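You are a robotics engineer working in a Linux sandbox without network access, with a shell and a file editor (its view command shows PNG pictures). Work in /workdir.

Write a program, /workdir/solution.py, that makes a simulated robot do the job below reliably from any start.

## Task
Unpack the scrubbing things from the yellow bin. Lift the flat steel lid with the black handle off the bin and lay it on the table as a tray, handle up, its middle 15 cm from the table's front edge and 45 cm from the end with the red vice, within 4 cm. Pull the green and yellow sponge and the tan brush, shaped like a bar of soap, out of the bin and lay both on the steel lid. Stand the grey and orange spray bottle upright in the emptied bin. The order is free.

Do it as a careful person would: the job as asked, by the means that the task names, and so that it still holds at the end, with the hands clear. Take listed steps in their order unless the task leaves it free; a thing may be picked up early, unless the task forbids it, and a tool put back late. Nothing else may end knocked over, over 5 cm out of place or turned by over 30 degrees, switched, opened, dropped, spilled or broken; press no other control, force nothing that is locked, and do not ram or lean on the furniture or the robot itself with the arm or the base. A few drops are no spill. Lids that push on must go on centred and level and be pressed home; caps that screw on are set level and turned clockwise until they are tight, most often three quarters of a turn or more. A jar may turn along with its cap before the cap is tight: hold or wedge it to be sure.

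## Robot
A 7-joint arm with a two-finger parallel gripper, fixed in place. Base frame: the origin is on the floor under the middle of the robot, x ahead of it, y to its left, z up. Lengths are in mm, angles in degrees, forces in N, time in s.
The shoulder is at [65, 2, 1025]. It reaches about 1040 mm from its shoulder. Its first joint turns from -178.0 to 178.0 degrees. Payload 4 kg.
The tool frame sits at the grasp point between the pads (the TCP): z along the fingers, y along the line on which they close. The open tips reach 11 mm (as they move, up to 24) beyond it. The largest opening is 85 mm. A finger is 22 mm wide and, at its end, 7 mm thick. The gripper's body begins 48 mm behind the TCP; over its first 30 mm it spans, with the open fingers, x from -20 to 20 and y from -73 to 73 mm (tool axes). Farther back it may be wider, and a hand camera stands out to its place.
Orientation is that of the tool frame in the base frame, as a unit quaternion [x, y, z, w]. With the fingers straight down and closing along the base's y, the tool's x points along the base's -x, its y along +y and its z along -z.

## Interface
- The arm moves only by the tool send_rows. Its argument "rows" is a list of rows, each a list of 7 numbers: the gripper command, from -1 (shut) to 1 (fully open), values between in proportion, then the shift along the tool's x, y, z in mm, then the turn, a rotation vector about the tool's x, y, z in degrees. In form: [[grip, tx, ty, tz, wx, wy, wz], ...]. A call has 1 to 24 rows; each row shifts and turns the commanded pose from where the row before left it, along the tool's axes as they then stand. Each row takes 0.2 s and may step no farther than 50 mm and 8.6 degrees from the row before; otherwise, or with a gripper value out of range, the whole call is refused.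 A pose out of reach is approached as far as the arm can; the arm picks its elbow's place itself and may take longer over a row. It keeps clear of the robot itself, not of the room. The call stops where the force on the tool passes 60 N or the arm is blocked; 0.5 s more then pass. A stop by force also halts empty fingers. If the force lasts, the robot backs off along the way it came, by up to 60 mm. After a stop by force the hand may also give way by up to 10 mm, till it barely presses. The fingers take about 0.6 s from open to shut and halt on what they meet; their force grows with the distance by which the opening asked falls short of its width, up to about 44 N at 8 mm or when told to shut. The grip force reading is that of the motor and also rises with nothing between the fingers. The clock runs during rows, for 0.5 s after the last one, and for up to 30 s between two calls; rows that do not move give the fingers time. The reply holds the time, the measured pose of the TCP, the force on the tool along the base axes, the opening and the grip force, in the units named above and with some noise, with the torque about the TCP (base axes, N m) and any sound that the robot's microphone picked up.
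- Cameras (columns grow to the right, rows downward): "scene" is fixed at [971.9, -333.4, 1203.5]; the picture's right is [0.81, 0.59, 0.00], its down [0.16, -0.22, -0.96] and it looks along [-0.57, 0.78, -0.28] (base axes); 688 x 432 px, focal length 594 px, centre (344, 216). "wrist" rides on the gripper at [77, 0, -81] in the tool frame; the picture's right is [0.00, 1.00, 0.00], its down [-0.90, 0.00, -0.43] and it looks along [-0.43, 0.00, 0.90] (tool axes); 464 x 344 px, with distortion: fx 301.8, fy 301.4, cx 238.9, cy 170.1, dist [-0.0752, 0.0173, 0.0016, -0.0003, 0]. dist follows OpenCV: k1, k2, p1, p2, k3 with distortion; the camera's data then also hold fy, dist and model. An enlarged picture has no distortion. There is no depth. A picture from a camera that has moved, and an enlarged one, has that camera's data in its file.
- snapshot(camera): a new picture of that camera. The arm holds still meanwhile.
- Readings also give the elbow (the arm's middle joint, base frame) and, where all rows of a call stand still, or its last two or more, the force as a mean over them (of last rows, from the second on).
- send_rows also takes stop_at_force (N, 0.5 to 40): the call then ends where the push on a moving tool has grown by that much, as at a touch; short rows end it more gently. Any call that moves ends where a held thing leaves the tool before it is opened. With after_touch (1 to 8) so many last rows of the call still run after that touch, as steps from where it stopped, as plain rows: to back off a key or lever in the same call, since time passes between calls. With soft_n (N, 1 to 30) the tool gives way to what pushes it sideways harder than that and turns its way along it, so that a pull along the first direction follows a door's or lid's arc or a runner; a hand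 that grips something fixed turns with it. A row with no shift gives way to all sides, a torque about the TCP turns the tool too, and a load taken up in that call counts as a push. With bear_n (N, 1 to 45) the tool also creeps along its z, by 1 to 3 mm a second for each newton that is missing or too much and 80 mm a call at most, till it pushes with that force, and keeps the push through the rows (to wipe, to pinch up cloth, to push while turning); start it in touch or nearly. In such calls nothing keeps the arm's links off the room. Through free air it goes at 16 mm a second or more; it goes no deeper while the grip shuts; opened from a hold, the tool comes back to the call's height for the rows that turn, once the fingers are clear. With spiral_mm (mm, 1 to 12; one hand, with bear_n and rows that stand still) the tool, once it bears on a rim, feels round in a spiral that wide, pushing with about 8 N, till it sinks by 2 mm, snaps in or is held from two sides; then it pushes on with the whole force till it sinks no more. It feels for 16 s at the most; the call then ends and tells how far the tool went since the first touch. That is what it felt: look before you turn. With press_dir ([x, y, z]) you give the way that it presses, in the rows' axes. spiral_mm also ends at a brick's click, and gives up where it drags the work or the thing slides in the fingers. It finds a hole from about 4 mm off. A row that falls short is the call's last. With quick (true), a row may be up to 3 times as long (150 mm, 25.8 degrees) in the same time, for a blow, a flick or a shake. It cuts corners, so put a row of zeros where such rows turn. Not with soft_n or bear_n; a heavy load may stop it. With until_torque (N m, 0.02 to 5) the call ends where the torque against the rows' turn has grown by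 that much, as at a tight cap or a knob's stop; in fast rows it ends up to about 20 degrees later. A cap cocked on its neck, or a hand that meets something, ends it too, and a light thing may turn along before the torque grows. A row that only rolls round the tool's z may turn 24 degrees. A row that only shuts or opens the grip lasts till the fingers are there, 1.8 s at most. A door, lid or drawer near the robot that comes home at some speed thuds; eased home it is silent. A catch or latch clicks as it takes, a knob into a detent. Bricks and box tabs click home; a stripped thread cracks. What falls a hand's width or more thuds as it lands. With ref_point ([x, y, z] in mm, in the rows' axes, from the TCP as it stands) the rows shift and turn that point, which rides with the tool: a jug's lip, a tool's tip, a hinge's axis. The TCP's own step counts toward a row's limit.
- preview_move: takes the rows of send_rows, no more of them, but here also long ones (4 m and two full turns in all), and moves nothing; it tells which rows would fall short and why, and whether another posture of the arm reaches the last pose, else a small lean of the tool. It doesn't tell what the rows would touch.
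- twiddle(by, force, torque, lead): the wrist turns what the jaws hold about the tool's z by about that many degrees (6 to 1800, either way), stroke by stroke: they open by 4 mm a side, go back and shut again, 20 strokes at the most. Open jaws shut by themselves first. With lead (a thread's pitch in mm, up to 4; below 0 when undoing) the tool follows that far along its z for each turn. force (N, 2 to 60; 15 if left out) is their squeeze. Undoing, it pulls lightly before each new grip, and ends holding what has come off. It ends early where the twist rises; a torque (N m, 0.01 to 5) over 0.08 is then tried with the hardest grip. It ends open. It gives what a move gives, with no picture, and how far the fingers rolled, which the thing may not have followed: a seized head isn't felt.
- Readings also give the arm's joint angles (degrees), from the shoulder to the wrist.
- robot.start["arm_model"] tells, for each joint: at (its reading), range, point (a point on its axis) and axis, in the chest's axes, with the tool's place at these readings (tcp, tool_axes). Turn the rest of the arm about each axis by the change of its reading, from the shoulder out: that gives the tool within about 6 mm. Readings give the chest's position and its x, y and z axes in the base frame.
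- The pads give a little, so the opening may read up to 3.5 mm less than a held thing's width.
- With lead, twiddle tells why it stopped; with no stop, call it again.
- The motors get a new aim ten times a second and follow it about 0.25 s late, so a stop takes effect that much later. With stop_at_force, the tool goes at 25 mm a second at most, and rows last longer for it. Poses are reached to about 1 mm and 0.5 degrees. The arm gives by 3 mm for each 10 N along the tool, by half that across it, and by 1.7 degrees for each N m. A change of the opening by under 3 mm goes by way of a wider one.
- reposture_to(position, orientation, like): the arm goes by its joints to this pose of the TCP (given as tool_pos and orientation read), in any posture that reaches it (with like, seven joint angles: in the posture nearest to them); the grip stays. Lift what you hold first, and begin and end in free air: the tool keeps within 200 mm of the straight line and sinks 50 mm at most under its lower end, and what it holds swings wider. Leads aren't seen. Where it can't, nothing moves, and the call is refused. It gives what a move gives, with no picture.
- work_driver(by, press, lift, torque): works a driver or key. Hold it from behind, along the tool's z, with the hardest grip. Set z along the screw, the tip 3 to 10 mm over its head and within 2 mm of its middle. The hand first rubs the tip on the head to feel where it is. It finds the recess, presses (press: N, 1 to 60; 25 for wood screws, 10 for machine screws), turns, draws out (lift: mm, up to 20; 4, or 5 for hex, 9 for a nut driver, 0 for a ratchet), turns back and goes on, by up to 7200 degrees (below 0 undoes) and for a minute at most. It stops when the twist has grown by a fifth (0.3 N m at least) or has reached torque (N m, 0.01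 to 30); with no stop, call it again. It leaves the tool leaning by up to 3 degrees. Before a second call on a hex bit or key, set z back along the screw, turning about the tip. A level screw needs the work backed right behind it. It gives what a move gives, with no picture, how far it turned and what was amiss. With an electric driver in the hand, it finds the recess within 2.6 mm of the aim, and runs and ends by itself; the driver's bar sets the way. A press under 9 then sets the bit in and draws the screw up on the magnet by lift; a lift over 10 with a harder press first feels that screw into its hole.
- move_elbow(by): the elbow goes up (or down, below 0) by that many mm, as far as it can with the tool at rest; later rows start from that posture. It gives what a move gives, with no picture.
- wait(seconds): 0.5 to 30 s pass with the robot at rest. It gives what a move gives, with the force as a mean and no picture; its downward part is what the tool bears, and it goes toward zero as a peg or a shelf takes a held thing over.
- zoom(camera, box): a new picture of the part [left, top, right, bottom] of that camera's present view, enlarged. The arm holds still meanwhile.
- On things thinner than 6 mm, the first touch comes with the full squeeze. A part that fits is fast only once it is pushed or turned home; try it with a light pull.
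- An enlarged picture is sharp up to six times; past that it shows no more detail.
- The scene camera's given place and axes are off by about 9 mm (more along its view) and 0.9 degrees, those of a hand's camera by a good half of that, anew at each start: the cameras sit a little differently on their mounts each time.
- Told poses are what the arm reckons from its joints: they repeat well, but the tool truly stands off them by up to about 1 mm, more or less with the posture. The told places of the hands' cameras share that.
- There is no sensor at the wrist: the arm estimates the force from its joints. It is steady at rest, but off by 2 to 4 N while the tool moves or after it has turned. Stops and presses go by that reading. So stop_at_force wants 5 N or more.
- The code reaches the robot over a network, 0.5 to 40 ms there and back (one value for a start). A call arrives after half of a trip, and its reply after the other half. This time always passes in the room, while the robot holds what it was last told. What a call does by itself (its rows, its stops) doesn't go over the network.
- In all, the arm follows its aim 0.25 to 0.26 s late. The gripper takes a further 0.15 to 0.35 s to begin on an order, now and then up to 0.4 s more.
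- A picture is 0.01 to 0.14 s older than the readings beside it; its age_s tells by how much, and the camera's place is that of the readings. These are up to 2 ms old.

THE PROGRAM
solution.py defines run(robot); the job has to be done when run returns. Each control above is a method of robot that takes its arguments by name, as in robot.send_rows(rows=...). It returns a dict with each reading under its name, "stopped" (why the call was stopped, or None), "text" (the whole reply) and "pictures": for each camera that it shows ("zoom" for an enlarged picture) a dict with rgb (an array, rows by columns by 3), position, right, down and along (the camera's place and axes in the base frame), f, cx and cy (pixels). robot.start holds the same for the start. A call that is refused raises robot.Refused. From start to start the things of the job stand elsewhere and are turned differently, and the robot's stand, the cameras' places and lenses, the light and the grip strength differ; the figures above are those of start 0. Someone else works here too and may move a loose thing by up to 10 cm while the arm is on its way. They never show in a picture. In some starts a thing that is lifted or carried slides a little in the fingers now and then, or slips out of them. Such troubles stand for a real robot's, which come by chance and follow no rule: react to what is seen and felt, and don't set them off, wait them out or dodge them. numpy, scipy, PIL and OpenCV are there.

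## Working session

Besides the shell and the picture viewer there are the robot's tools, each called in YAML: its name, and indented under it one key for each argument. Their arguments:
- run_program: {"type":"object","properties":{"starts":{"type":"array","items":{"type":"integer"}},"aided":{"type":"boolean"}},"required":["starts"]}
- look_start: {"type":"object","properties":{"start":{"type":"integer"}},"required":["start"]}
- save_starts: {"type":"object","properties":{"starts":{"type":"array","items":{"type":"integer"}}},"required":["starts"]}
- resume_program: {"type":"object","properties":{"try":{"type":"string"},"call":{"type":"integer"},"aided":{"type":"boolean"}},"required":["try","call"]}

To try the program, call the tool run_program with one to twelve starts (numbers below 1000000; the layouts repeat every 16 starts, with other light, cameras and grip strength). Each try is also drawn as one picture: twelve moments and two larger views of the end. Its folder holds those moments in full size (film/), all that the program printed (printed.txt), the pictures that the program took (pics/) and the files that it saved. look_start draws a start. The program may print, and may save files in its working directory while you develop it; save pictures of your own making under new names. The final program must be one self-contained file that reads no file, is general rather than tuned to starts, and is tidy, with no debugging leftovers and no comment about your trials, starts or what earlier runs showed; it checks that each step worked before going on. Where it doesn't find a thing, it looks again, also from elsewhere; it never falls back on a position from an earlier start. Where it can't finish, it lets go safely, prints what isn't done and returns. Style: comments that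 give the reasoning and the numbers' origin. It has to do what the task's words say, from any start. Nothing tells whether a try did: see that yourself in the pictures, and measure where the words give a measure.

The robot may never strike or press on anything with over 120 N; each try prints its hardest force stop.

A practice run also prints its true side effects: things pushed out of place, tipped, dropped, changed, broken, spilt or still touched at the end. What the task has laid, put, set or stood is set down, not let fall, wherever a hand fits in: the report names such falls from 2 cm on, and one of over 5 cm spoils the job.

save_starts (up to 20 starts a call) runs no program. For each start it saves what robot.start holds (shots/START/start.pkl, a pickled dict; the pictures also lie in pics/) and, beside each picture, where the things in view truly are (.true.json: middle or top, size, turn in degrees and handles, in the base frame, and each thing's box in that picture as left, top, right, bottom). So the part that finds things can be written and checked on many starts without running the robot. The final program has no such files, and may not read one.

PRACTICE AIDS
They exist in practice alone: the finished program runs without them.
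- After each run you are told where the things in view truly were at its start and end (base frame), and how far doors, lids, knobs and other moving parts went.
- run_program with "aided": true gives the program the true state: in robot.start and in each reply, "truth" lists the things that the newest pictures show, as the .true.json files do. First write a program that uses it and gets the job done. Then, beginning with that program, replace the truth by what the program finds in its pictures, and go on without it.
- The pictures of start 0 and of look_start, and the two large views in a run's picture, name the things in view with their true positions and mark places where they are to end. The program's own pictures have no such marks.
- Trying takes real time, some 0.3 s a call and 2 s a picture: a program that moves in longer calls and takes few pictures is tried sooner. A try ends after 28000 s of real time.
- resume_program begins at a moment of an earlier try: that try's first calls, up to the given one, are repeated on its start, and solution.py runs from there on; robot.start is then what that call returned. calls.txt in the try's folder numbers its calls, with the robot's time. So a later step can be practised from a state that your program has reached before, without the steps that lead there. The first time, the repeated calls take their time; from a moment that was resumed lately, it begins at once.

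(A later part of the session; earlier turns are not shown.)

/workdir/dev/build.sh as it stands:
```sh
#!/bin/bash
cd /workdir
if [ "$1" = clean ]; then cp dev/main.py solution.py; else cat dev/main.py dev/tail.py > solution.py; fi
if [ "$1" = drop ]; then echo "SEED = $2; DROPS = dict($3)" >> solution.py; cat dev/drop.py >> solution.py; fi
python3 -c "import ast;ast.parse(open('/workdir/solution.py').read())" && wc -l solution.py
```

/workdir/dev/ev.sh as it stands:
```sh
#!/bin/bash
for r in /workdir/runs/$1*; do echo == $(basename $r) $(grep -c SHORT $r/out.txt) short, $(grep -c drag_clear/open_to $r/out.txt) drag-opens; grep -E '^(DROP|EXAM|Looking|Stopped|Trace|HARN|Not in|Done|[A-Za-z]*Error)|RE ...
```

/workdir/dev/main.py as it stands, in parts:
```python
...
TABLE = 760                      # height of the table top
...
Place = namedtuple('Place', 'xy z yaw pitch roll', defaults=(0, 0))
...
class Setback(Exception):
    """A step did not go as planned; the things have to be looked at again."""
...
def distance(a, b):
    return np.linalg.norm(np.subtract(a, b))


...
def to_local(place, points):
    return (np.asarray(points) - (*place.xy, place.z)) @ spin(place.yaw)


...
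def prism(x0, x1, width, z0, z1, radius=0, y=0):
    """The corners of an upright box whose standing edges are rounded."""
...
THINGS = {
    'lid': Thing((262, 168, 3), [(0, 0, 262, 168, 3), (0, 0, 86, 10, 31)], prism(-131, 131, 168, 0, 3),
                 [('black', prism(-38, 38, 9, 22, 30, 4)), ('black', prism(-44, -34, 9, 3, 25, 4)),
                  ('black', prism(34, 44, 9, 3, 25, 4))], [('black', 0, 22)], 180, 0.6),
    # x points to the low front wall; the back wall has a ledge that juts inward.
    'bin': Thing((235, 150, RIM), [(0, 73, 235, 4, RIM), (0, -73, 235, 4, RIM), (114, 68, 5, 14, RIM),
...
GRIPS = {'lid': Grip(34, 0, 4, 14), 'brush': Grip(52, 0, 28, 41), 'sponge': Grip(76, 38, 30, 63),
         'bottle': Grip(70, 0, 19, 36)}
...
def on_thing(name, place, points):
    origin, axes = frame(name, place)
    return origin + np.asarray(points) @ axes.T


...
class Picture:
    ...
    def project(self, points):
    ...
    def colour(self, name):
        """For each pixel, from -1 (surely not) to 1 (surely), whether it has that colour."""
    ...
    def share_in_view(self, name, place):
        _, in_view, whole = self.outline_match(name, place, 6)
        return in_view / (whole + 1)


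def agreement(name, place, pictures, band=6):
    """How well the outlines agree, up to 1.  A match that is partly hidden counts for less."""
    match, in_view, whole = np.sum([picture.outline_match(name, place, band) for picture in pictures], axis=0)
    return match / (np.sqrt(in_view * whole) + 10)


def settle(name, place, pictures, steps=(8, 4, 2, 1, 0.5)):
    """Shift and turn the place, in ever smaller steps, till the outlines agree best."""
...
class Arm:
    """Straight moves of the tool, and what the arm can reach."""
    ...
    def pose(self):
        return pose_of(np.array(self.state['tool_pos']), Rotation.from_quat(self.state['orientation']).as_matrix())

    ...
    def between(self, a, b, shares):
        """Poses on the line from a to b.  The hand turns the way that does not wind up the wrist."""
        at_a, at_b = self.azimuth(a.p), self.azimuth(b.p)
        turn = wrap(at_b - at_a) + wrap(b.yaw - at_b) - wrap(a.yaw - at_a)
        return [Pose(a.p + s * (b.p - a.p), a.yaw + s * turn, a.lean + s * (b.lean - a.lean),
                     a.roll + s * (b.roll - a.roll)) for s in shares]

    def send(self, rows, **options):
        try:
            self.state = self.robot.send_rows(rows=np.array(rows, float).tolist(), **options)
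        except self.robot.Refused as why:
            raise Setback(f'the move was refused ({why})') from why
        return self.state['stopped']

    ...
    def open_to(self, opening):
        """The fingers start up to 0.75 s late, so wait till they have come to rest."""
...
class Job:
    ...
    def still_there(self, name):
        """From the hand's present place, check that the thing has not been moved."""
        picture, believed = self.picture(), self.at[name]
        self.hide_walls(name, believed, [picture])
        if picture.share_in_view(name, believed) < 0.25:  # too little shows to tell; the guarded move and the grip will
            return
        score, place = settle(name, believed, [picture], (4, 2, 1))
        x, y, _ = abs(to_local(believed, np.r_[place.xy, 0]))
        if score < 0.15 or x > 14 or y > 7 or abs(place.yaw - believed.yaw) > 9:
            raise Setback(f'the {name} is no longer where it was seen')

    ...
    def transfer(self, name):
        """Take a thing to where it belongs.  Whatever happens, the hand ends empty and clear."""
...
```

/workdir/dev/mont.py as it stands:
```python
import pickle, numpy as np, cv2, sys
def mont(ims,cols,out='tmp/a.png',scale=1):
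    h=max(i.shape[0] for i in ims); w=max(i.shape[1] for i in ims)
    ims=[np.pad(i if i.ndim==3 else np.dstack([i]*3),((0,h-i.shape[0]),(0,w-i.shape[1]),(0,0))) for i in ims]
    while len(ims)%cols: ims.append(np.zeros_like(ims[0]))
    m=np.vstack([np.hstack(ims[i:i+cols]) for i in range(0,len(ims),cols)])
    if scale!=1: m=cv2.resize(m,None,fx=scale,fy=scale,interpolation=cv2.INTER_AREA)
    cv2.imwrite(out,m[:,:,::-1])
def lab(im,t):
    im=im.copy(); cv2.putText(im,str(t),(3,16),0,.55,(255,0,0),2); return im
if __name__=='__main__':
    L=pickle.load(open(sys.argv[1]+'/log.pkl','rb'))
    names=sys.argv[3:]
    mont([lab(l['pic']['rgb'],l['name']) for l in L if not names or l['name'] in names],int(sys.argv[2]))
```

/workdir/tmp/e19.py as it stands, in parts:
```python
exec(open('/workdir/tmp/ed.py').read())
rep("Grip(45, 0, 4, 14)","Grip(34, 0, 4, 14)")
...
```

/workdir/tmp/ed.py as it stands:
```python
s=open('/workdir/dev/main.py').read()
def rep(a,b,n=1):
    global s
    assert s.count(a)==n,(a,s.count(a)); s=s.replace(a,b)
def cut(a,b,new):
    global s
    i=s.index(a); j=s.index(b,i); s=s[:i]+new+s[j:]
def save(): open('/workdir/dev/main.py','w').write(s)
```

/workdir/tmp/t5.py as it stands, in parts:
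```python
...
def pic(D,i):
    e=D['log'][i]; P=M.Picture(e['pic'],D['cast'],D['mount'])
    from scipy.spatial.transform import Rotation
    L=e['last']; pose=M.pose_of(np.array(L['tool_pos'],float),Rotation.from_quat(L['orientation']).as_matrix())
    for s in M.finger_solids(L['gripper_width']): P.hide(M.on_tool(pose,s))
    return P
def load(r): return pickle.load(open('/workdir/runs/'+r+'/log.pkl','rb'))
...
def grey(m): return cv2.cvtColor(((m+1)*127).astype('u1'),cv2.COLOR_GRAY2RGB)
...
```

run_program:
  starts: [100,101,102,103,104,105,107,110]
  aided: true

```text
start 100: the program ran to its end; ended at 319 s after 148 calls; force stops 0; side effects: none; picture: runs/018_start100/film.png
truly, at the start (base frame, mm): bath lid middle [512.0, 428.0, 901.0], turned -124.0 degrees; table front strip top [551.0, 340.0, 760.0], turned -45.0 degrees; sponge middle [479.0, 378.0, 780.0]; degreaser spray middle [711.0, 265.0, 872.0], turned -146.0 degrees
truly, at the end (base frame, mm): bath lid middle [257.0, 665.0, 776.0], turned -45.0 degrees; table front strip top [551.0, 340.0, 760.0], turned -45.0 degrees; sponge middle [336.0, 620.0, 782.0]; parts brush middle [220.0, 627.0, 783.0], turned -45.0 degrees; degreaser spray middle [510.0, 426.0, 876.0], turned -125.0 degrees; degreaser spray trigger middle [527.0, 451.0, 944.0], turned to -0.0 degrees (shut 0.0, open 20.0); parts bin middle [504.0, 415.0, 822.0], turned -34.0 degrees; phase wire middle [556.0, 600.0, 767.0]; phase wire middle [553.0, 603.0, 766.0]; phase wire middle [549.0, 606.0, 765.0]; brushed motor middle [604.0, 561.0, 779.0], turned 136.0 degrees
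truly, parts that move: degreaser spray trigger turns from 0 (shut) to 20 (open) degrees: -0 at the start, -0 to -0 on the way, -0 at the end; hollow-ended pulley turns from 0 (shut) to 360 (open) degrees: 0 at the start, 0 to 0 on the way, 0 at the end; pinion turns from 0 (shut) to 360 (open) degrees: -0 at the start, -0 to -0 on the way, -0 at the end; motor bell turns from 0 (shut) to 360 (open) degrees: 0.1 at the start, 0.1 to 0.1 on the way, 0.1 at the end; large flanged pulley turns from 0 (shut) to 360 (open) degrees: 0 at the start, 0 to 0 on the way, 0 at the end; vice jaw slides from 0 (shut) to 80 (open) mm: 0 at the start, 0 to 0 on the way, 0 at the end; pinion turns from 0 (shut) to 360 (open) degrees: -0 at the start, -0 to -0 on the way, -0 at the end; pinion turns from 0 (shut) to 360 (open) degrees: -0 at the start, -0 to -0 on the way, -0 at the end
Done: the lid is on the table with the brush and the sponge on it, and the bottle stands in the bin.
GOAL [259.8 663.8] true [261. 658.]

start 101: the program ran to its end; ended at 331 s after 149 calls; force stops 0; side effects: none; picture: runs/018_start101/film.png
truly, at the start (base frame, mm): bath lid middle [487.0, 358.0, 901.0], turned -41.0 degrees; sponge middle [532.0, 318.0, 780.0]; parts brush middle [456.0, 384.0, 781.0], turned -41.0 degrees; degreaser spray middle [799.0, 92.0, 872.0], turned 172.0 degrees; parts bin middle [498.0, 348.0, 822.0], turned 49.0 degrees
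truly, at the end (base frame, mm): bath lid middle [261.0, 658.0, 776.0], turned -45.0 degrees; sponge middle [342.0, 615.0, 782.0]; parts brush middle [225.0, 621.0, 783.0], turned -44.0 degrees; degreaser spray middle [506.0, 344.0, 876.0], turned 139.0 degrees; degreaser spray trigger middle [530.0, 324.0, 944.0], turned to -0.0 degrees (shut 0.0, open 20.0); parts bin middle [498.0, 348.0, 822.0], turned 49.0 degrees
truly, parts that move: hollow-ended pulley turns from 0 (shut) to 360 (open) degrees: 0 at the start, 0 to 0 on the way, 0 at the end; degreaser spray trigger turns from 0 (shut) to 20 (open) degrees: -0 at the start, -0 to -0 on the way, -0 at the end; pinion turns from 0 (shut) to 360 (open) degrees: -0 at the start, -0 to -0 on the way, -0 at the end; pinion turns from 0 (shut) to 360 (open) degrees: -0 at the start, -0 to -0 on the way, -0 at the end; pinion turns from 0 (shut) to 360 (open) degrees: -0 at the start, -0 to -0 on the way, -0 at the end; motor bell turns from 0 (shut) to 360 (open) degrees: 0.1 at the start, 0.1 to 0.1 on the way, 0.1 at the end; large flanged pulley turns from 0 (shut) to 360 (open) degrees: 0 at the start, 0 to 0 on the way, 0 at the end; vice jaw slides from 0 (shut) to 80 (open) mm: 0 at the start, 0 to 0 on the way, 0 at the end
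Done: the lid is on the table with the brush and the sponge on it, and the bottle stands in the bin.
GOAL [259.  659.1] true [262. 658.]

start 102: the program ran to its end; ended at 337 s after 148 calls; force stops 0; side effects: none; picture: runs/018_start102/film.png
truly, at the start (base frame, mm): bath lid middle [334.0, 475.0, 901.0], turned -126.0 degrees; table front strip top [481.0, 340.0, 760.0], turned -45.0 degrees; sponge middle [299.0, 426.0, 780.0]; degreaser spray middle [805.0, 131.0, 872.0], turned -162.0 degrees; parts bin middle [325.0, 463.0, 822.0], turned -36.0 degrees
truly, at the end (base frame, mm): bath lid middle [183.0, 661.0, 776.0], turned 135.0 degrees; table front strip top [481.0, 340.0, 760.0], turned -45.0 degrees; sponge middle [105.0, 709.0, 782.0]; parts brush middle [220.0, 700.0, 783.0], turned -45.0 degrees; degreaser spray middle [330.0, 468.0, 876.0], turned -126.0 degrees; degreaser spray trigger middle [348.0, 493.0, 944.0], turned to -0.0 degrees (shut 0.0, open 20.0); parts bin middle [325.0, 463.0, 822.0], turned -36.0 degrees
truly, parts that move: motor bell turns from 0 (shut) to 360 (open) degrees: 0.1 at the start, 0.1 to 0.1 on the way, 0.1 at the end; hollow-ended pulley turns from 0 (shut) to 360 (open) degrees: 0 at the start, 0 to 0 on the way, 0 at the end; brass gear turns from 0 (shut) to 360 (open) degrees: 0 at the start, 0 to 0 on the way, 0 at the end; large flanged pulley turns from 0 (shut) to 360 (open) degrees: 0 at the start, 0 to 0 on the way, 0 at the end; vice jaw slides from 0 (shut) to 80 (open) mm: 0 at the start, 0 to 0 on the way, 0 at the end; degreaser spray trigger turns from 0 (shut) to 20 (open) degrees: -0 at the start, -0 to -0 on the way, -0 at the end; tester speed dial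 turns from 0 (shut) to 120 (open) degrees: 0 at the start, 0 to 0 on the way, 0 at the end; tester power key slides from 0 (shut) to 2 (open) mm: -0 at the start, -0 to -0 on the way, -0 at the end
Done: the lid is on the table with the brush and the sponge on it, and the bottle stands in the bin.
GOAL [189.8 654.5] true [191. 658.]

start 103: the program ran to its end; ended at 364 s after 157 calls; force stops 0; side effects: none; picture: runs/018_start103/film.png
truly, at the start (base frame, mm): bath lid middle [365.0, 314.0, 901.0], turned 32.0 degrees; sponge middle [416.0, 346.0, 780.0]; parts brush middle [331.0, 293.0, 781.0], turned 32.0 degrees; degreaser spray middle [628.0, 100.0, 872.0], turned 108.0 degrees; parts bin middle [378.0, 322.0, 822.0], turned 122.0 degrees
truly, at the end (base frame, mm): bath lid middle [150.0, 626.0, 776.0], turned 136.0 degrees; sponge middle [196.0, 547.0, 782.0]; parts brush middle [185.0, 665.0, 783.0], turned -44.0 degrees; degreaser spray middle [384.0, 317.0, 876.0], turned 122.0 degrees; degreaser spray trigger middle [400.0, 291.0, 944.0], turned to -0.0 degrees (shut 0.0, open 20.0); parts bin middle [378.0, 322.0, 822.0], turned 122.0 degrees
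truly, parts that move: degreaser spray trigger turns from 0 (shut) to 20 (open) degrees: -0 at the start, -0 to -0 on the way, -0 at the end; hollow-ended pulley turns from 0 (shut) to 360 (open) degrees: 0 at the start, 0 to 0 on the way, 0 at the end; pinion turns from 0 (shut) to 360 (open) degrees: -0 at the start, -0 to -0 on the way, -0 at the end; motor bell turns from 0 (shut) to 360 (open) degrees: 0.1 at the start, 0.1 to 0.1 on the way, 0.1 at the end; large flanged pulley turns from 0 (shut) to 360 (open) degrees: 0 at the start, 0 to 0 on the way, 0 at the end; vice jaw slides from 0 (shut) to 80 (open) mm: 0 at the start, 0 to 0 on the way, 0 at the end; parts scale tare button slides from 0 (shut) to 2 (open) mm: -0 at the start, -0 to -0 on the way, -0 at the end; tester power key slides from 0 (shut) to 2 (open) mm: -0 at the start, -0 to -0 on the way, -0 at the end
Done: the lid is on the table with the brush and the sponge on it, and the bottle stands in the bin.
GOAL [150.5 625.2] true [155. 622.]

start 104: the program ran to its end; ended at 344 s after 150 calls; force stops 0; side effects: none; picture: runs/018_start104/film.png
truly, at the start (base frame, mm): bath lid middle [509.0, 270.0, 901.0], turned -34.0 degrees; sponge middle [558.0, 236.0, 780.0]; parts brush middle [476.0, 292.0, 781.0], turned -34.0 degrees; degreaser spray middle [814.0, 70.0, 872.0], turned 161.0 degrees; parts bin middle [521.0, 261.0, 822.0], turned 56.0 degrees
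truly, at the end (base frame, mm): bath lid middle [226.0, 623.0, 776.0], turned -45.0 degrees; table front strip top [516.0, 304.0, 760.0], turned -45.0 degrees; sponge middle [157.0, 638.0, 782.0]; parts brush middle [264.0, 661.0, 783.0], turned -45.0 degrees; degreaser spray middle [530.0, 256.0, 876.0], turned 146.0 degrees; degreaser spray trigger middle [555.0, 239.0, 944.0], turned to -0.0 degrees (shut 0.0, open 20.0); parts bin middle [521.0, 261.0, 822.0], turned 56.0 degrees
truly, parts that move: degreaser spray trigger turns from 0 (shut) to 20 (open) degrees: -0 at the start, -0 to -0 on the way, -0 at the end; pinion turns from 0 (shut) to 360 (open) degrees: -0 at the start, -0 to -0 on the way, -0 at the end; hollow-ended pulley turns from 0 (shut) to 360 (open) degrees: 0 at the start, 0 to 0 on the way, 0 at the end; pinion turns from 0 (shut) to 360 (open) degrees: -0 at the start, -0 to -0 on the way, -0 at the end; pinion turns from 0 (shut) to 360 (open) degrees: -0 at the start, -0 to -0 on the way, -0 at the end; motor bell turns from 0 (shut) to 360 (open) degrees: 0.1 at the start, 0.1 to 0.1 on the way, 0.1 at the end; vice jaw slides from 0 (shut) to 80 (open) mm: 0 at the start, 0 to 0 on the way, 0 at the end; tester power key slides from 0 (shut) to 2 (open) mm: -0 at the start, -0 to -0 on the way, -0 at the end
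Done: the lid is on the table with the brush and the sponge on it, and the bottle stands in the bin.
GOAL [225.7 623.4] true [226. 622.]

start 105: the program ran to its end; ended at 387 s after 178 calls; force stops 0; side effects: none; picture: runs/018_start105/film.png
truly, at the start (base frame, mm): bath lid middle [393.0, 340.0, 901.0], turned -39.0 degrees; sponge middle [440.0, 302.0, 780.0]; parts brush middle [362.0, 365.0, 781.0], turned -39.0 degrees; degreaser spray middle [611.0, 59.0, 872.0], turned 143.0 degrees; parts bin middle [405.0, 330.0, 822.0], turned 51.0 degrees
truly, at the end (base frame, mm): bath lid middle [154.0, 625.0, 776.0], turned -46.0 degrees; sponge middle [75.0, 674.0, 782.0]; parts brush middle [189.0, 663.0, 783.0], turned -46.0 degrees; degreaser spray middle [415.0, 323.0, 876.0], turned 140.0 degrees; degreaser spray trigger middle [439.0, 304.0, 944.0], turned to -0.0 degrees (shut 0.0, open 20.0); parts bin middle [405.0, 330.0, 822.0], turned 51.0 degrees
truly, parts that move: degreaser spray trigger turns from 0 (shut) to 20 (open) degrees: -0 at the start, -0 to -0 on the way, -0 at the end; hollow-ended pulley turns from 0 (shut) to 360 (open) degrees: 0 at the start, 0 to 0 on the way, 0 at the end; pinion turns from 0 (shut) to 360 (open) degrees: -0 at the start, -0 to -0 on the way, -0 at the end; pinion turns from 0 (shut) to 360 (open) degrees: -0 at the start, -0 to -0 on the way, -0 at the end; pinion turns from 0 (shut) to 360 (open) degrees: -0 at the start, -0 to -0 on the way, -0 at the end; motor bell turns from 0 (shut) to 360 (open) degrees: 0.1 at the start, 0.1 to 0.1 on the way, 0.1 at the end; brass gear turns from 0 (shut) to 360 (open) degrees: 0 at the start, 0 to 0 on the way, 0 at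 the end; large flanged pulley turns from 0 (shut) to 360 (open) degrees: 0 at the start, 0 to 0 on the way, 0 at the end
s seen.
Looking again: the lid is no longer where it was seen.
Done: the lid is on the table with the brush and the sponge on it, and the bottle stands in the bin.
GOAL [154.9 625.6] true [155. 622.]

start 107: the program ran to its end; ended at 354 s after 153 calls; force stops 0; side effects: none; picture: runs/018_start107/film.png
truly, at the start (base frame, mm): bath lid middle [434.0, 280.0, 901.0], turned 142.0 degrees; sponge middle [386.0, 317.0, 780.0]; parts brush middle [466.0, 256.0, 781.0], turned 142.0 degrees; degreaser spray middle [663.0, 159.0, 872.0], turned -53.0 degrees; parts bin middle [422.0, 289.0, 822.0], turned -128.0 degrees; degreaser spray trigger middle [645.0, 184.0, 940.0], turned to -0.0 degrees (shut 0.0, open 20.0); hollow-ended pulley middle [558.0, 486.0, 790.0], turned to 0.0 degrees (shut 0.0, open 360.0); brushed motor middle [462.0, 561.0, 779.0], turned 136.0 degrees; five-way motor plug middle [550.0, 457.0, 764.0], turned 32.0 degrees
truly, at the end (base frame, mm): bath lid middle [117.0, 662.0, 776.0], turned 135.0 degrees; table front strip top [410.0, 340.0, 760.0], turned -45.0 degrees; sponge middle [162.0, 582.0, 782.0]; parts brush middle [153.0, 697.0, 783.0], turned -46.0 degrees; degreaser spray middle [416.0, 295.0, 876.0], turned -39.0 degrees; degreaser spray trigger middle [392.0, 314.0, 944.0], turned to -0.0 degrees (shut 0.0, open 20.0); parts bin middle [422.0, 289.0, 822.0], turned -128.0 degrees
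truly, parts that move: degreaser spray trigger turns from 0 (shut) to 20 (open) degrees: -0 at the start, -0 to -0 on the way, -0 at the end; hollow-ended pulley turns from 0 (shut) to 360 (open) degrees: 0 at the start, 0 to 0 on the way, 0 at the end; pinion turns from 0 (shut) to 360 (open) degrees: -0 at the start, -0 to -0 on the way, -0 at the end; pinion turns from 0 (shut) to 360 (open) degrees: -0 at the start, -0 to -0 on the way, -0 at the end; pinion turns from 0 (shut) to 360 (open) degrees: -0 at the start, -0 to -0 on the way, -0 at the end; pinion turns from 0 (shut) to 360 (open) degrees: -0 at the start, -0 to -0 on the way, -0 at the end; motor bell turns from 0 (shut) to 360 (open) degrees: 0.1 at the start, 0.1 to 0.1 on the way, 0.1 at the end; large flanged pulley turns from 0 (shut) to 360 (open) degrees: 0 at the start, 0 to 0 on the way, 0 at the end
Done: the lid is on the table with the brush and the sponge on it, and the bottle stands in the bin.
GOAL [116.4 661.1] true [120. 658.]

start 110: the program ran to its end; ended at 360 s after 158 calls; force stops 0; side effects: none; picture: runs/018_start110/film.png
truly, at the start (base frame, mm): bath lid middle [363.0, 408.0, 901.0], turned 162.0 degrees; sponge middle [306.0, 427.0, 780.0]; parts brush middle [401.0, 395.0, 781.0], turned 162.0 degrees; degreaser spray middle [599.0, 123.0, 872.0], turned -143.0 degrees; parts bin middle [348.0, 412.0, 822.0], turned -108.0 degrees; brushed motor middle [462.0, 561.0, 779.0], turned 136.0 degrees; degreaser spray trigger middle [623.0, 142.0, 940.0], turned to -0.0 degrees (shut 0.0, open 20.0); phase wire middle [415.0, 600.0, 767.0]; phase wire middle [412.0, 603.0, 766.0]; phase wire middle [408.0, 606.0, 765.0]; ferrite-lead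 round stepper motor middle [559.0, 487.0, 770.0], turned -46.0 degrees; pinion middle [617.0, 435.0, 790.0], turned to -0.0 degrees (shut 0.0, open 360.0); brushless motor middle [440.0, 628.0, 775.0], turned -138.0 degrees; motor bell middle [428.0, 641.0, 774.0], turned to 0.1 degrees (shut 0.0, open 360.0)
truly, at the end (base frame, mm): bath lid middle [119.0, 652.0, 776.0], turned -44.0 degrees; table front strip top [410.0, 340.0, 760.0], turned -45.0 degrees; sponge middle [166.0, 571.0, 782.0]; parts brush middle [156.0, 688.0, 783.0], turned -44.0 degrees; degreaser spray middle [353.0, 424.0, 876.0], turned -109.0 degrees; motor bin top [348.0, 412.0, 764.0], turned -108.0 degrees; degreaser spray trigger middle [362.0, 453.0, 944.0], turned to -0.0 degrees (shut 0.0, open 20.0); parts bin middle [348.0, 412.0, 822.0], turned -108.0 degrees; phase wire middle [415.0, 600.0, 767.0]; phase wire middle [412.0, 603.0, 766.0]; phase wire middle [408.0, 606.0, 765.0]; brushed motor middle [462.0, 561.0, 779.0], turned 136.0 degrees
truly, parts that move: degreaser spray trigger turns from 0 (shut) to 20 (open) degrees: -0 at the start, -0 to -0 on the way, -0 at the end; pinion turns from 0 (shut) to 360 (open) degrees: -0 at the start, -0 to -0 on the way, -0 at the end; motor bell turns from 0 (shut) to 360 (open) degrees: 0.1 at the start, 0.1 to 0.1 on the way, 0.1 at the end; hollow-ended pulley turns from 0 (shut) to 360 (open) degrees: 0 at the start, 0 to 0 on the way, 0 at the end; brass gear turns from 0 (shut) to 360 (open) degrees: 0 at the start, 0 to 0 on the way, 0 at the end; large flanged pulley turns from 0 (shut) to 360 (open) degrees: 0 at the start, 0 to 0 on the way, 0 at the end; vice jaw slides from 0 (shut) to 80 (open) mm: 0 at the start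, 0 to 0 on the way, 0 at the end; parts scale tare button slides from 0 (shut) to 2 (open) mm: -0 at the start, -0 to -0 on the way, -0 at the end
Done: the lid is on the table with the brush and the sponge on it, and the bottle stands in the bin.
GOAL [120.1 650.5] true [120. 658.]
```

```bash
cd /workdir; dev/ev.sh 018; grep -nE 'truth bath lid|still|locate lid|Looking|calibrate' runs/018_start105/out.txt | cut -c1-170 | head -40; grep -h -B1 SHORT runs/018*/out.txt | cut -c1-250 | head -30
```

```text
== 018_start100 0 short, 0 drag-opens
Done
== 018_start101 0 short, 0 drag-opens
Done
== 018_start102 0 short, 0 drag-opens
Done
== 018_start103 0 short, 0 drag-opens
Done
== 018_start104 0 short, 0 drag-opens
Done
== 018_start105 1 short, 0 drag-opens
  > the lid is no longer where it was seen.
Done
== 018_start107 0 short, 0 drag-opens
Done
== 018_start110 2 short, 0 drag-opens
Done
16:    locate lid 885 0.95 (389 346 z885 y140 p0 r0) true ([393.0, 340.0, 901.0], -39.0)
17:    locate lid 760 0.15 (510 604 z760 y141 p0 r0) true ([393.0, 340.0, 901.0], -39.0)
26:    calibrate 0.87 Place(xy=array([393.8, 339.9]), z=885, yaw=np.float64(140.50778693142925), pitch=np.float64(0.0), roll=np.float64(0.0)) [ 4.07 -2.34 -1.27 -0.11  0.
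51:    locate lid 885 0.97 (394 340 z885 y140 p0 r0) true ([393.0, 340.0, 901.0], -39.0)
52:    locate lid 760 0.26 (42 203 z760 y-0 p0 r0) true ([393.0, 340.0, 901.0], -39.0)
55:  #39 pic 15 take/still_there
56:    still 0.45 [0. 0. 0.] -2.6
58:  #41 pic 16 take/still_there
59:    still 0.40 [-15.   1.   0.] -1.3
62:Looking again: the lid is no longer where it was seen.
68:    locate lid 885 1.00 (394 340 z885 y140 p0 r0) true ([393.0, 340.0, 901.0], -39.0)
69:    locate lid 760 0.16 (213 122 z760 y65 p0 r0) true ([393.0, 340.0, 901.0], -39.0)
72:  #51 pic 18 take/still_there
73:    still 0.48 [-2.  -0.1  0. ] 2.6
75:  #53 pic 19 take/still_there
76:    still 0.41 [-14.   1.   0.] -1.3
79:Looking again: the lid is no longer where it was seen.
85:    locate lid 885 1.00 (394 340 z885 y141 p0 r0) true ([393.0, 340.0, 901.0], -39.0)
86:    locate lid 760 0.14 (392 349 z760 y138 p0 r0) true ([393.0, 340.0, 901.0], -39.0)
89:  #63 pic 21 take/still_there
90:    still 0.47 [-1.  1.  0.] -1.3
92:  #65 pic 22 take/still_there
93:    still 0.41 [-11.   1.   0.] -1.3
98:      truth bath lid [394.0, 340.0, 901.0] -> [393.0, 340.0, 941.0] -39.0 0 rel [ -1.  -0. -15.]
100:      truth bath lid [393.0, 340.0, 941.0] -> [393.0, 341.0, 962.0] -39.0 0 rel [ -1.   0. -15.]
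102:      truth bath lid [393.0, 341.0, 962.0] -> [226.0, 540.0, 963.0] -43.0 0 rel [ -1.   0. -15.]
104:      truth bath lid [226.0, 540.0, 963.0] -> [154.0, 625.0, 875.0] -45.0 0 rel [ -0.  -0. -16.]
106:      truth bath lid [154.0, 625.0, 875.0] -> [154.0, 625.0, 776.0] -46.0 0 rel [ -1.   0. -14.]
114:    locate lid 885 0.27 (178 605 z885 y133 p0 r0) true ([154.0, 625.0, 776.0], -46.0)
115:    locate lid 760 1.00 (154 626 z760 y134 p0 r0) true ([154.0, 625.0, 776.0], -46.0)
127:  #89 pic 27 take/still_there
128:    still 0.76 [3. 1. 0.] 0.0
131:  #92 pic 28 take/still_there
132:    still 0.65 [ 1. -0.  0.] 0.0
145:    locate lid 885 0.09 (162 632 z885 y132 p0 r0) true ([154.0, 625.0, 776.0], -46.0)
146:    locate lid 760 0.56 (154 625 z760 y134 p0 r0) true ([154.0, 625.0, 776.0], -46.0)
155:    locate lid 885 0.44 (182 601 z885 y134 p0 r0) true ([154.0, 625.0, 776.0], -46.0)
156:    locate lid 760 0.99 (155 626 z760 y134 p0 r0) true ([154.0, 625.0, 776.0], -46.0)
168:  #116 pic 35 take/still_there
169:    still 0.70 [-2. -1.  0.] 0.0
  #29 t=63.0 find/look/travel [483.3, -42.8, 1091.7] F [-1.4, 0.8, -1.0] w 85.1 0.1 [ 74 -37  82 115  -7  40  62]  
  SHORT [ 481.5  -45.2 1095.9] [41.8 51.   0. ] [ 483.3  -42.8 1091.7] [42.1 50.9  0.3] [ 74. -37.  82. 115.  -7.  40.  62.] ] joints allow a turn about the tool's z of: [280.0, -190.0] chest position: [0.1, 0.2, 1024.8] chest axes: [[1.0, 0.0, 0.0],
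--
  #12 t=22.6 find_lid/look/travel [213.2, 407.9, 1235.6] F [2.3, 1.9, -2.5] w 85.2 0.1 [175 -10  93  74  13  85  -9]  
  SHORT [ 227.3  410.5 1234.2] [67.8 18.   0. ] [ 213.2  407.9 1235.6] [69.9 20.7 -0.1] [175. -10.  93.  74.  13.  85.  -9.]  out of reach, approached as far as the arm can: row 7 (row 7: joint 1 at its end (1 is at the shoulder); short by 7.0 mm and
--
  #14 t=24.1 find_lid/look/travel [214.2, 408.0, 1236.4] F [1.9, 3.3, -3.2] w 85.2 0.0 [176  -9  95  74  12  85  -8]  
  SHORT [ 227.3  410.5 1234.2] [67.8 18.   0. ] [ 214.2  408.  1236.4] [69.9 20.8 -0.2] [176.  -9.  95.  74.  12.  85.  -8.]  out of reach, approached as far as the arm can: row 1 (row 1: joint 1 at its end (1 is at the shoulder); short by 13.0 mm an
```

```bash
cd /workdir; cat > tmp/t8.py <<'EOF'
import sys,glob,re
sys.path.insert(0,'/workdir/tmp')
from t5 import *
D=load('018_start105'); o=[]
lid=M.Place(np.array([394,340.]),885,140.3)
for i in (15,16,19):
    P=pic(D,i); im=P.raw.copy()
    for col,pts in M.THINGS['lid'].parts:
        cv2.polylines(im,[cv2.convexHull((P.project(M.on_thing('lid',lid,pts))*16).astype('i4'))],True,(0,255,255),1,cv2.LINE_AA,4)
    o+=[im,grey(P.colour('black')*P.free)]
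    print(i,M.agreement('lid',lid,[P]),M.settle('lid',lid,[P],(4,2,1))[0],P.share_in_view('lid',lid))
mont(o,4,scale=1)
EOF
python3 tmp/t8.py; grep -h -A0 '    still' runs/01[78]*/out.txt | awk '{print $2}' | sort | uniq -c | awk '{printf "%s:%s ",$2,$1}'; grep -h '    still' runs/01[78]*/out.txt | tr -d '[]' | awk '{x=$3<0?-$3:$3; y=$4<0?-$4:$4; a=$6<0?-$6:$6; if (x>6||y>3||a>4) print}'
```

```text
15 0.416256120572456 0.4398257627297215 0.9989454256485819
16 0.3294225990546247 0.398568113172763 0.9990549822232374
19 0.350972716286239 0.4118149317253807 0.9990470458304417
:109 0.14:1 0.26:1 0.28:1 0.29:3 0.30:4 0.31:4 0.32:2 0.33:1 0.34:4 0.35:3 0.36:2 0.37:2 0.38:4 0.39:4 0.40:3 0.41:3 0.42:4 0.43:3 0.44:3 0.45:2 0.46:2 0.47:3 0.48:1 0.49:3 0.50:1 0.51:1 0.52:1 0.53:4 0.54:2 0.57:1 0.58:4 0.61:1 0.64:1 0.65:4 0.67:3 0.68:1 0.69:3 0.70:2 0.72:3 0.73:2 0.75:1 0.76:2 0.77:1 0.78:1 0.80:1 0.81:1 0.82:1 0.86:1 0.87:1 0.89:2 0.93:1     still 0.40 -10.   -0.2   0.  -1.3
    still 0.52 -0.  4.  0. -1.2
    still 0.36  2. -4.  0. 0.0
    still 0.35 -10.   -0.9   0.  5.2
    still 0.14 9.  8.1 0.  4.9
    still 0.30  2.  -0.1  0.  -4.1
    still 0.37 -9.  0.  0. 0.0
    still 0.40 -15.   1.   0. -1.3
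    still 0.41 -14.   1.   0. -1.3
    still 0.41 -11.   1.   0. -1.3
    still 0.30 0. 0. 0. -5.1
```

View /workdir/tmp/a.png

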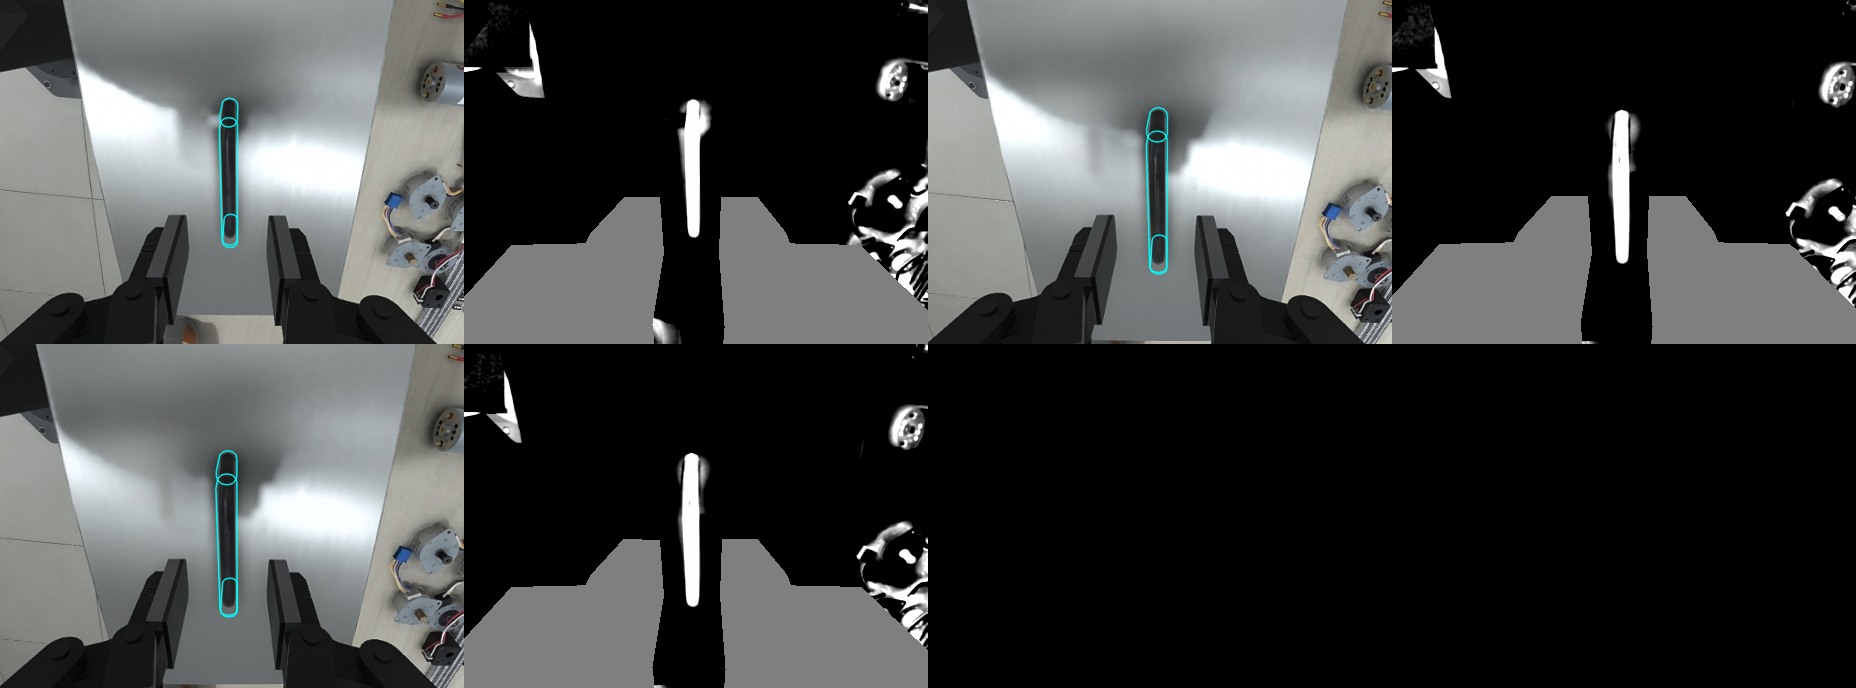

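```bash
cd /workdir; cat > tmp/t8.py <<'EOF'
import sys,glob,re,itertools
sys.path.insert(0,'/workdir/tmp')
from t5 import *
cases=[]
for r in sorted(glob.glob('runs/01[78]*')):
    D=load(r[5:])
    for i,e in enumerate(D['log']):
        if 'still_there' in e['who'] and e['last']['gripper_width']<40:
            t=e['truth']['bath lid']; cases.append((pic(D,i),M.Place(np.array(t['centre'][:2]),885,t['yaw'])))
print(len(cases))
def model(w,L,top): 
    r=w/2-0.3
    M.THINGS['lid']=M.THINGS['lid']._replace(parts=[('black',M.prism(-L+6,L-6,w,top-w,top,r)),('black',M.prism(-L,-L+w,w,3,top-5,r)),('black',M.prism(L-w,L,w,3,top-5,r))])
for w,L,top in [(9,44,30),(8,44,30),(7,44,30),(6,44,30),(7,42,30),(7,40,30),(7,42,28),(6,41,30),(8,42,30)]:
    model(w,L,top); S=[];X=[]
    for P,lid in cases:
        s,p=M.settle('lid',lid,[P],(4,2,1)); S.append(s); X.append(abs(M.to_local(lid,np.r_[p.xy,0])[0]))
    print(w,L,top,'score %.2f min %.2f  x mean %.1f max %.1f'%(np.mean(S),min(S),np.mean(X),max(X)))
EOF
python3 tmp/t8.py; grep -h 'take/open_to' runs/018_start100/out.txt | head -3 | cut -c1-150
```

```text
28
9 44 30 score 0.43 min 0.32  x mean 2.1 max 10.0
8 44 30 score 0.50 min 0.38  x mean 2.5 max 12.0
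7 44 30 score 0.56 min 0.47  x mean 2.3 max 8.0
6 44 30 score 0.55 min 0.42  x mean 1.9 max 6.0
7 42 30 score 0.58 min 0.48  x mean 0.9 max 6.0
7 40 30 score 0.61 min 0.50  x mean 2.6 max 4.0
7 42 28 score 0.59 min 0.49  x mean 1.1 max 8.0
6 41 30 score 0.57 min 0.42  x mean 2.4 max 23.8
8 42 30 score 0.51 min 0.39  x mean 1.3 max 10.0
  #34 t=75.3 take/open_to [512.9, 426.7, 975.5] F [1.0, -1.8, 1.9] w 34.6 0.3 [ 28  54 -47  46  36  91  -4]  
  #39 t=80.8 take/open_to [513.2, 426.3, 915.3] F [1.0, 0.8, -1.1] w 7.6 21.0 [ 27  56 -45  54  36  82  -7]  
  #40 t=81.9 take/open_to [513.2, 426.3, 915.3] F [0.9, 0.8, -1.2] w 7.6 20.0 [ 27  56 -45  54  36  82  -7]  
```

```bash
cd /workdir; cat > tmp/e20.py <<'EOF'
exec(open('/workdir/tmp/ed.py').read())
rep("""[('black', prism(-38, 38, 9, 22, 30, 4)), ('black', prism(-44, -34, 9, 3, 25, 4)),
                  ('black', prism(34, 44, 9, 3, 25, 4))]""","""[('black', prism(-36, 36, 7, 23, 30, 3)), ('black', prism(-42, -35, 7, 3, 25, 3)),
                  ('black', prism(35, 42, 7, 3, 25, 3))]""")
rep("""        if score < 0.15 or x > 14 or y > 7 or abs(place.yaw - believed.yaw) > 9:
""","""        shifted = x > 14 or y > 7 or abs(place.yaw - believed.yaw) > 9  # more than the open fingers allow for
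        if score < 0.15 or shifted and score > agreement(name, believed, [picture]) + 0.06:
""")
save()
EOF
python3 tmp/e20.py
cp dev/drop.py dev/drop_old.py
cat > dev/drop.py <<'EOF'

# ======================= development only: let things go on purpose, to practise picking them up
H = dict(budget=None, armed=set(), back=False, home=None)
_carry = Job.carry
def carry(self, name, place, grasp):
    if 'rng' not in H:
        H['rng'] = np.random.default_rng(SEED + int(self.robot.start['pictures']['scene']['rgb'].sum())); H['armed'] = set(DROPS)
    if name == 'bottle' and H['home'] is None: H['home'] = place
    if DROPS.get(name, 0) > 0 and name in H['armed'] and not H['back']:
        d = distance(place.xy, self.at['bin'].xy if name == 'bottle' else self.goal.xy)
        H['budget'] = H['rng'].uniform(*{'bottle': (60 + 0.2 * d, d + 170), 'lid': (50, d + 110)}.get(name, (50, d + 200))); H['name'] = name; H['job'] = self
    try: return _carry(self, name, place, grasp)
    finally: H['budget'] = None
Job.carry = carry
_hmove = Arm.move
def hmove(self, goal, speed=200, **k):
    if H['budget'] is not None:
        d = distance(goal.p, self.pose.p)
        if d > H['budget']:
            _hmove(self, self.between(self.pose, goal, [H['budget'] / d])[0], speed, **k); H['budget'] = None
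            name = H['name']; DROPS[name] -= 1; H['job'].tries[name] = 0; H['job'].failed = []
            if name == 'bottle': H['armed'].discard(name)
            print('DROP', name, self.pose.p - (0, 0, TABLE), 'bin-local', to_local(H['job'].at['bin'], self.pose.p)[:2])
            self.open_to(self.opening + 14); self.send([[self.grip, 0, 0, 0, 0, 0, 0]] * 5)
            self.open_to(0)
            raise Setback('let go on purpose')
        H['budget'] -= d
    return _hmove(self, goal, speed, **k)
Arm.move = hmove
_berths = Job.berths
def berths(self, name, place):
    if not H['back']: return _berths(self, name, place)
    return [(H['rng'].uniform(0, 20), H['home']._replace(yaw=yaw)) for yaw in range(0, 360, 30)]
Job.berths = berths
_round = Job.one_round
def one_round(self):
    if max(self.tries.values(), default=0) > 5: print('HARNESS gives up', self.tries); return False
    if _round(self): return True
    if self.undone or DROPS.get('bottle', 0) <= 0: return False
    print('HARNESS takes the bottle out again'); H['back'] = True; self.grip = GRIPS['bottle']
    try: self.transfer('bottle')
    finally: H['back'] = False
    H['armed'].add('bottle'); self.tries['bottle'] = 0; self.failed = []
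    return True
Job.one_round = one_round
EOF
python3 tmp/t6.py 018_start100 018_start105 017_start13 2>&1 | tail -5; dev/build.sh drop 1 "bottle=4"
```

```text
start100 bot .36>.36/5+.04(-2,1) .38>.38/5+.03(-1,1) .32>.32/3+.07(-2,4) | lid 1.00>1.00/1 .92>.16/381 .93>.17/345 | bru .80>.80/1 .79>.79/1 .80>.80/2 | spo .96>.96/2 .68>.68/2 .68>.68/2
start105 bot .52>.52/1+.03(-0,0) .51>.51/2+.04(-0,0) .36>.36/3+.07(1,4) | lid .97>.97/1 .92>.91/1 .93>.90/1 | bru .81>.81/2 .89>.89/2 .89>.89/2 | spo .79>.79/1 .72>.72/2 .72>.72/1
start13 bot .43>.43/3+.02(-1,0) .43>.43/4+.02(-1,0) .30>.30/0+.07(-4,4) | lid .99>.99/2 .97>.97/0 .96>.38/221 | bru .80>.80/1 .67>.56/1 .67>.57/1 | spo .82>.82/1 .75>.71/2 .75>.72/1
1527 solution.py
```

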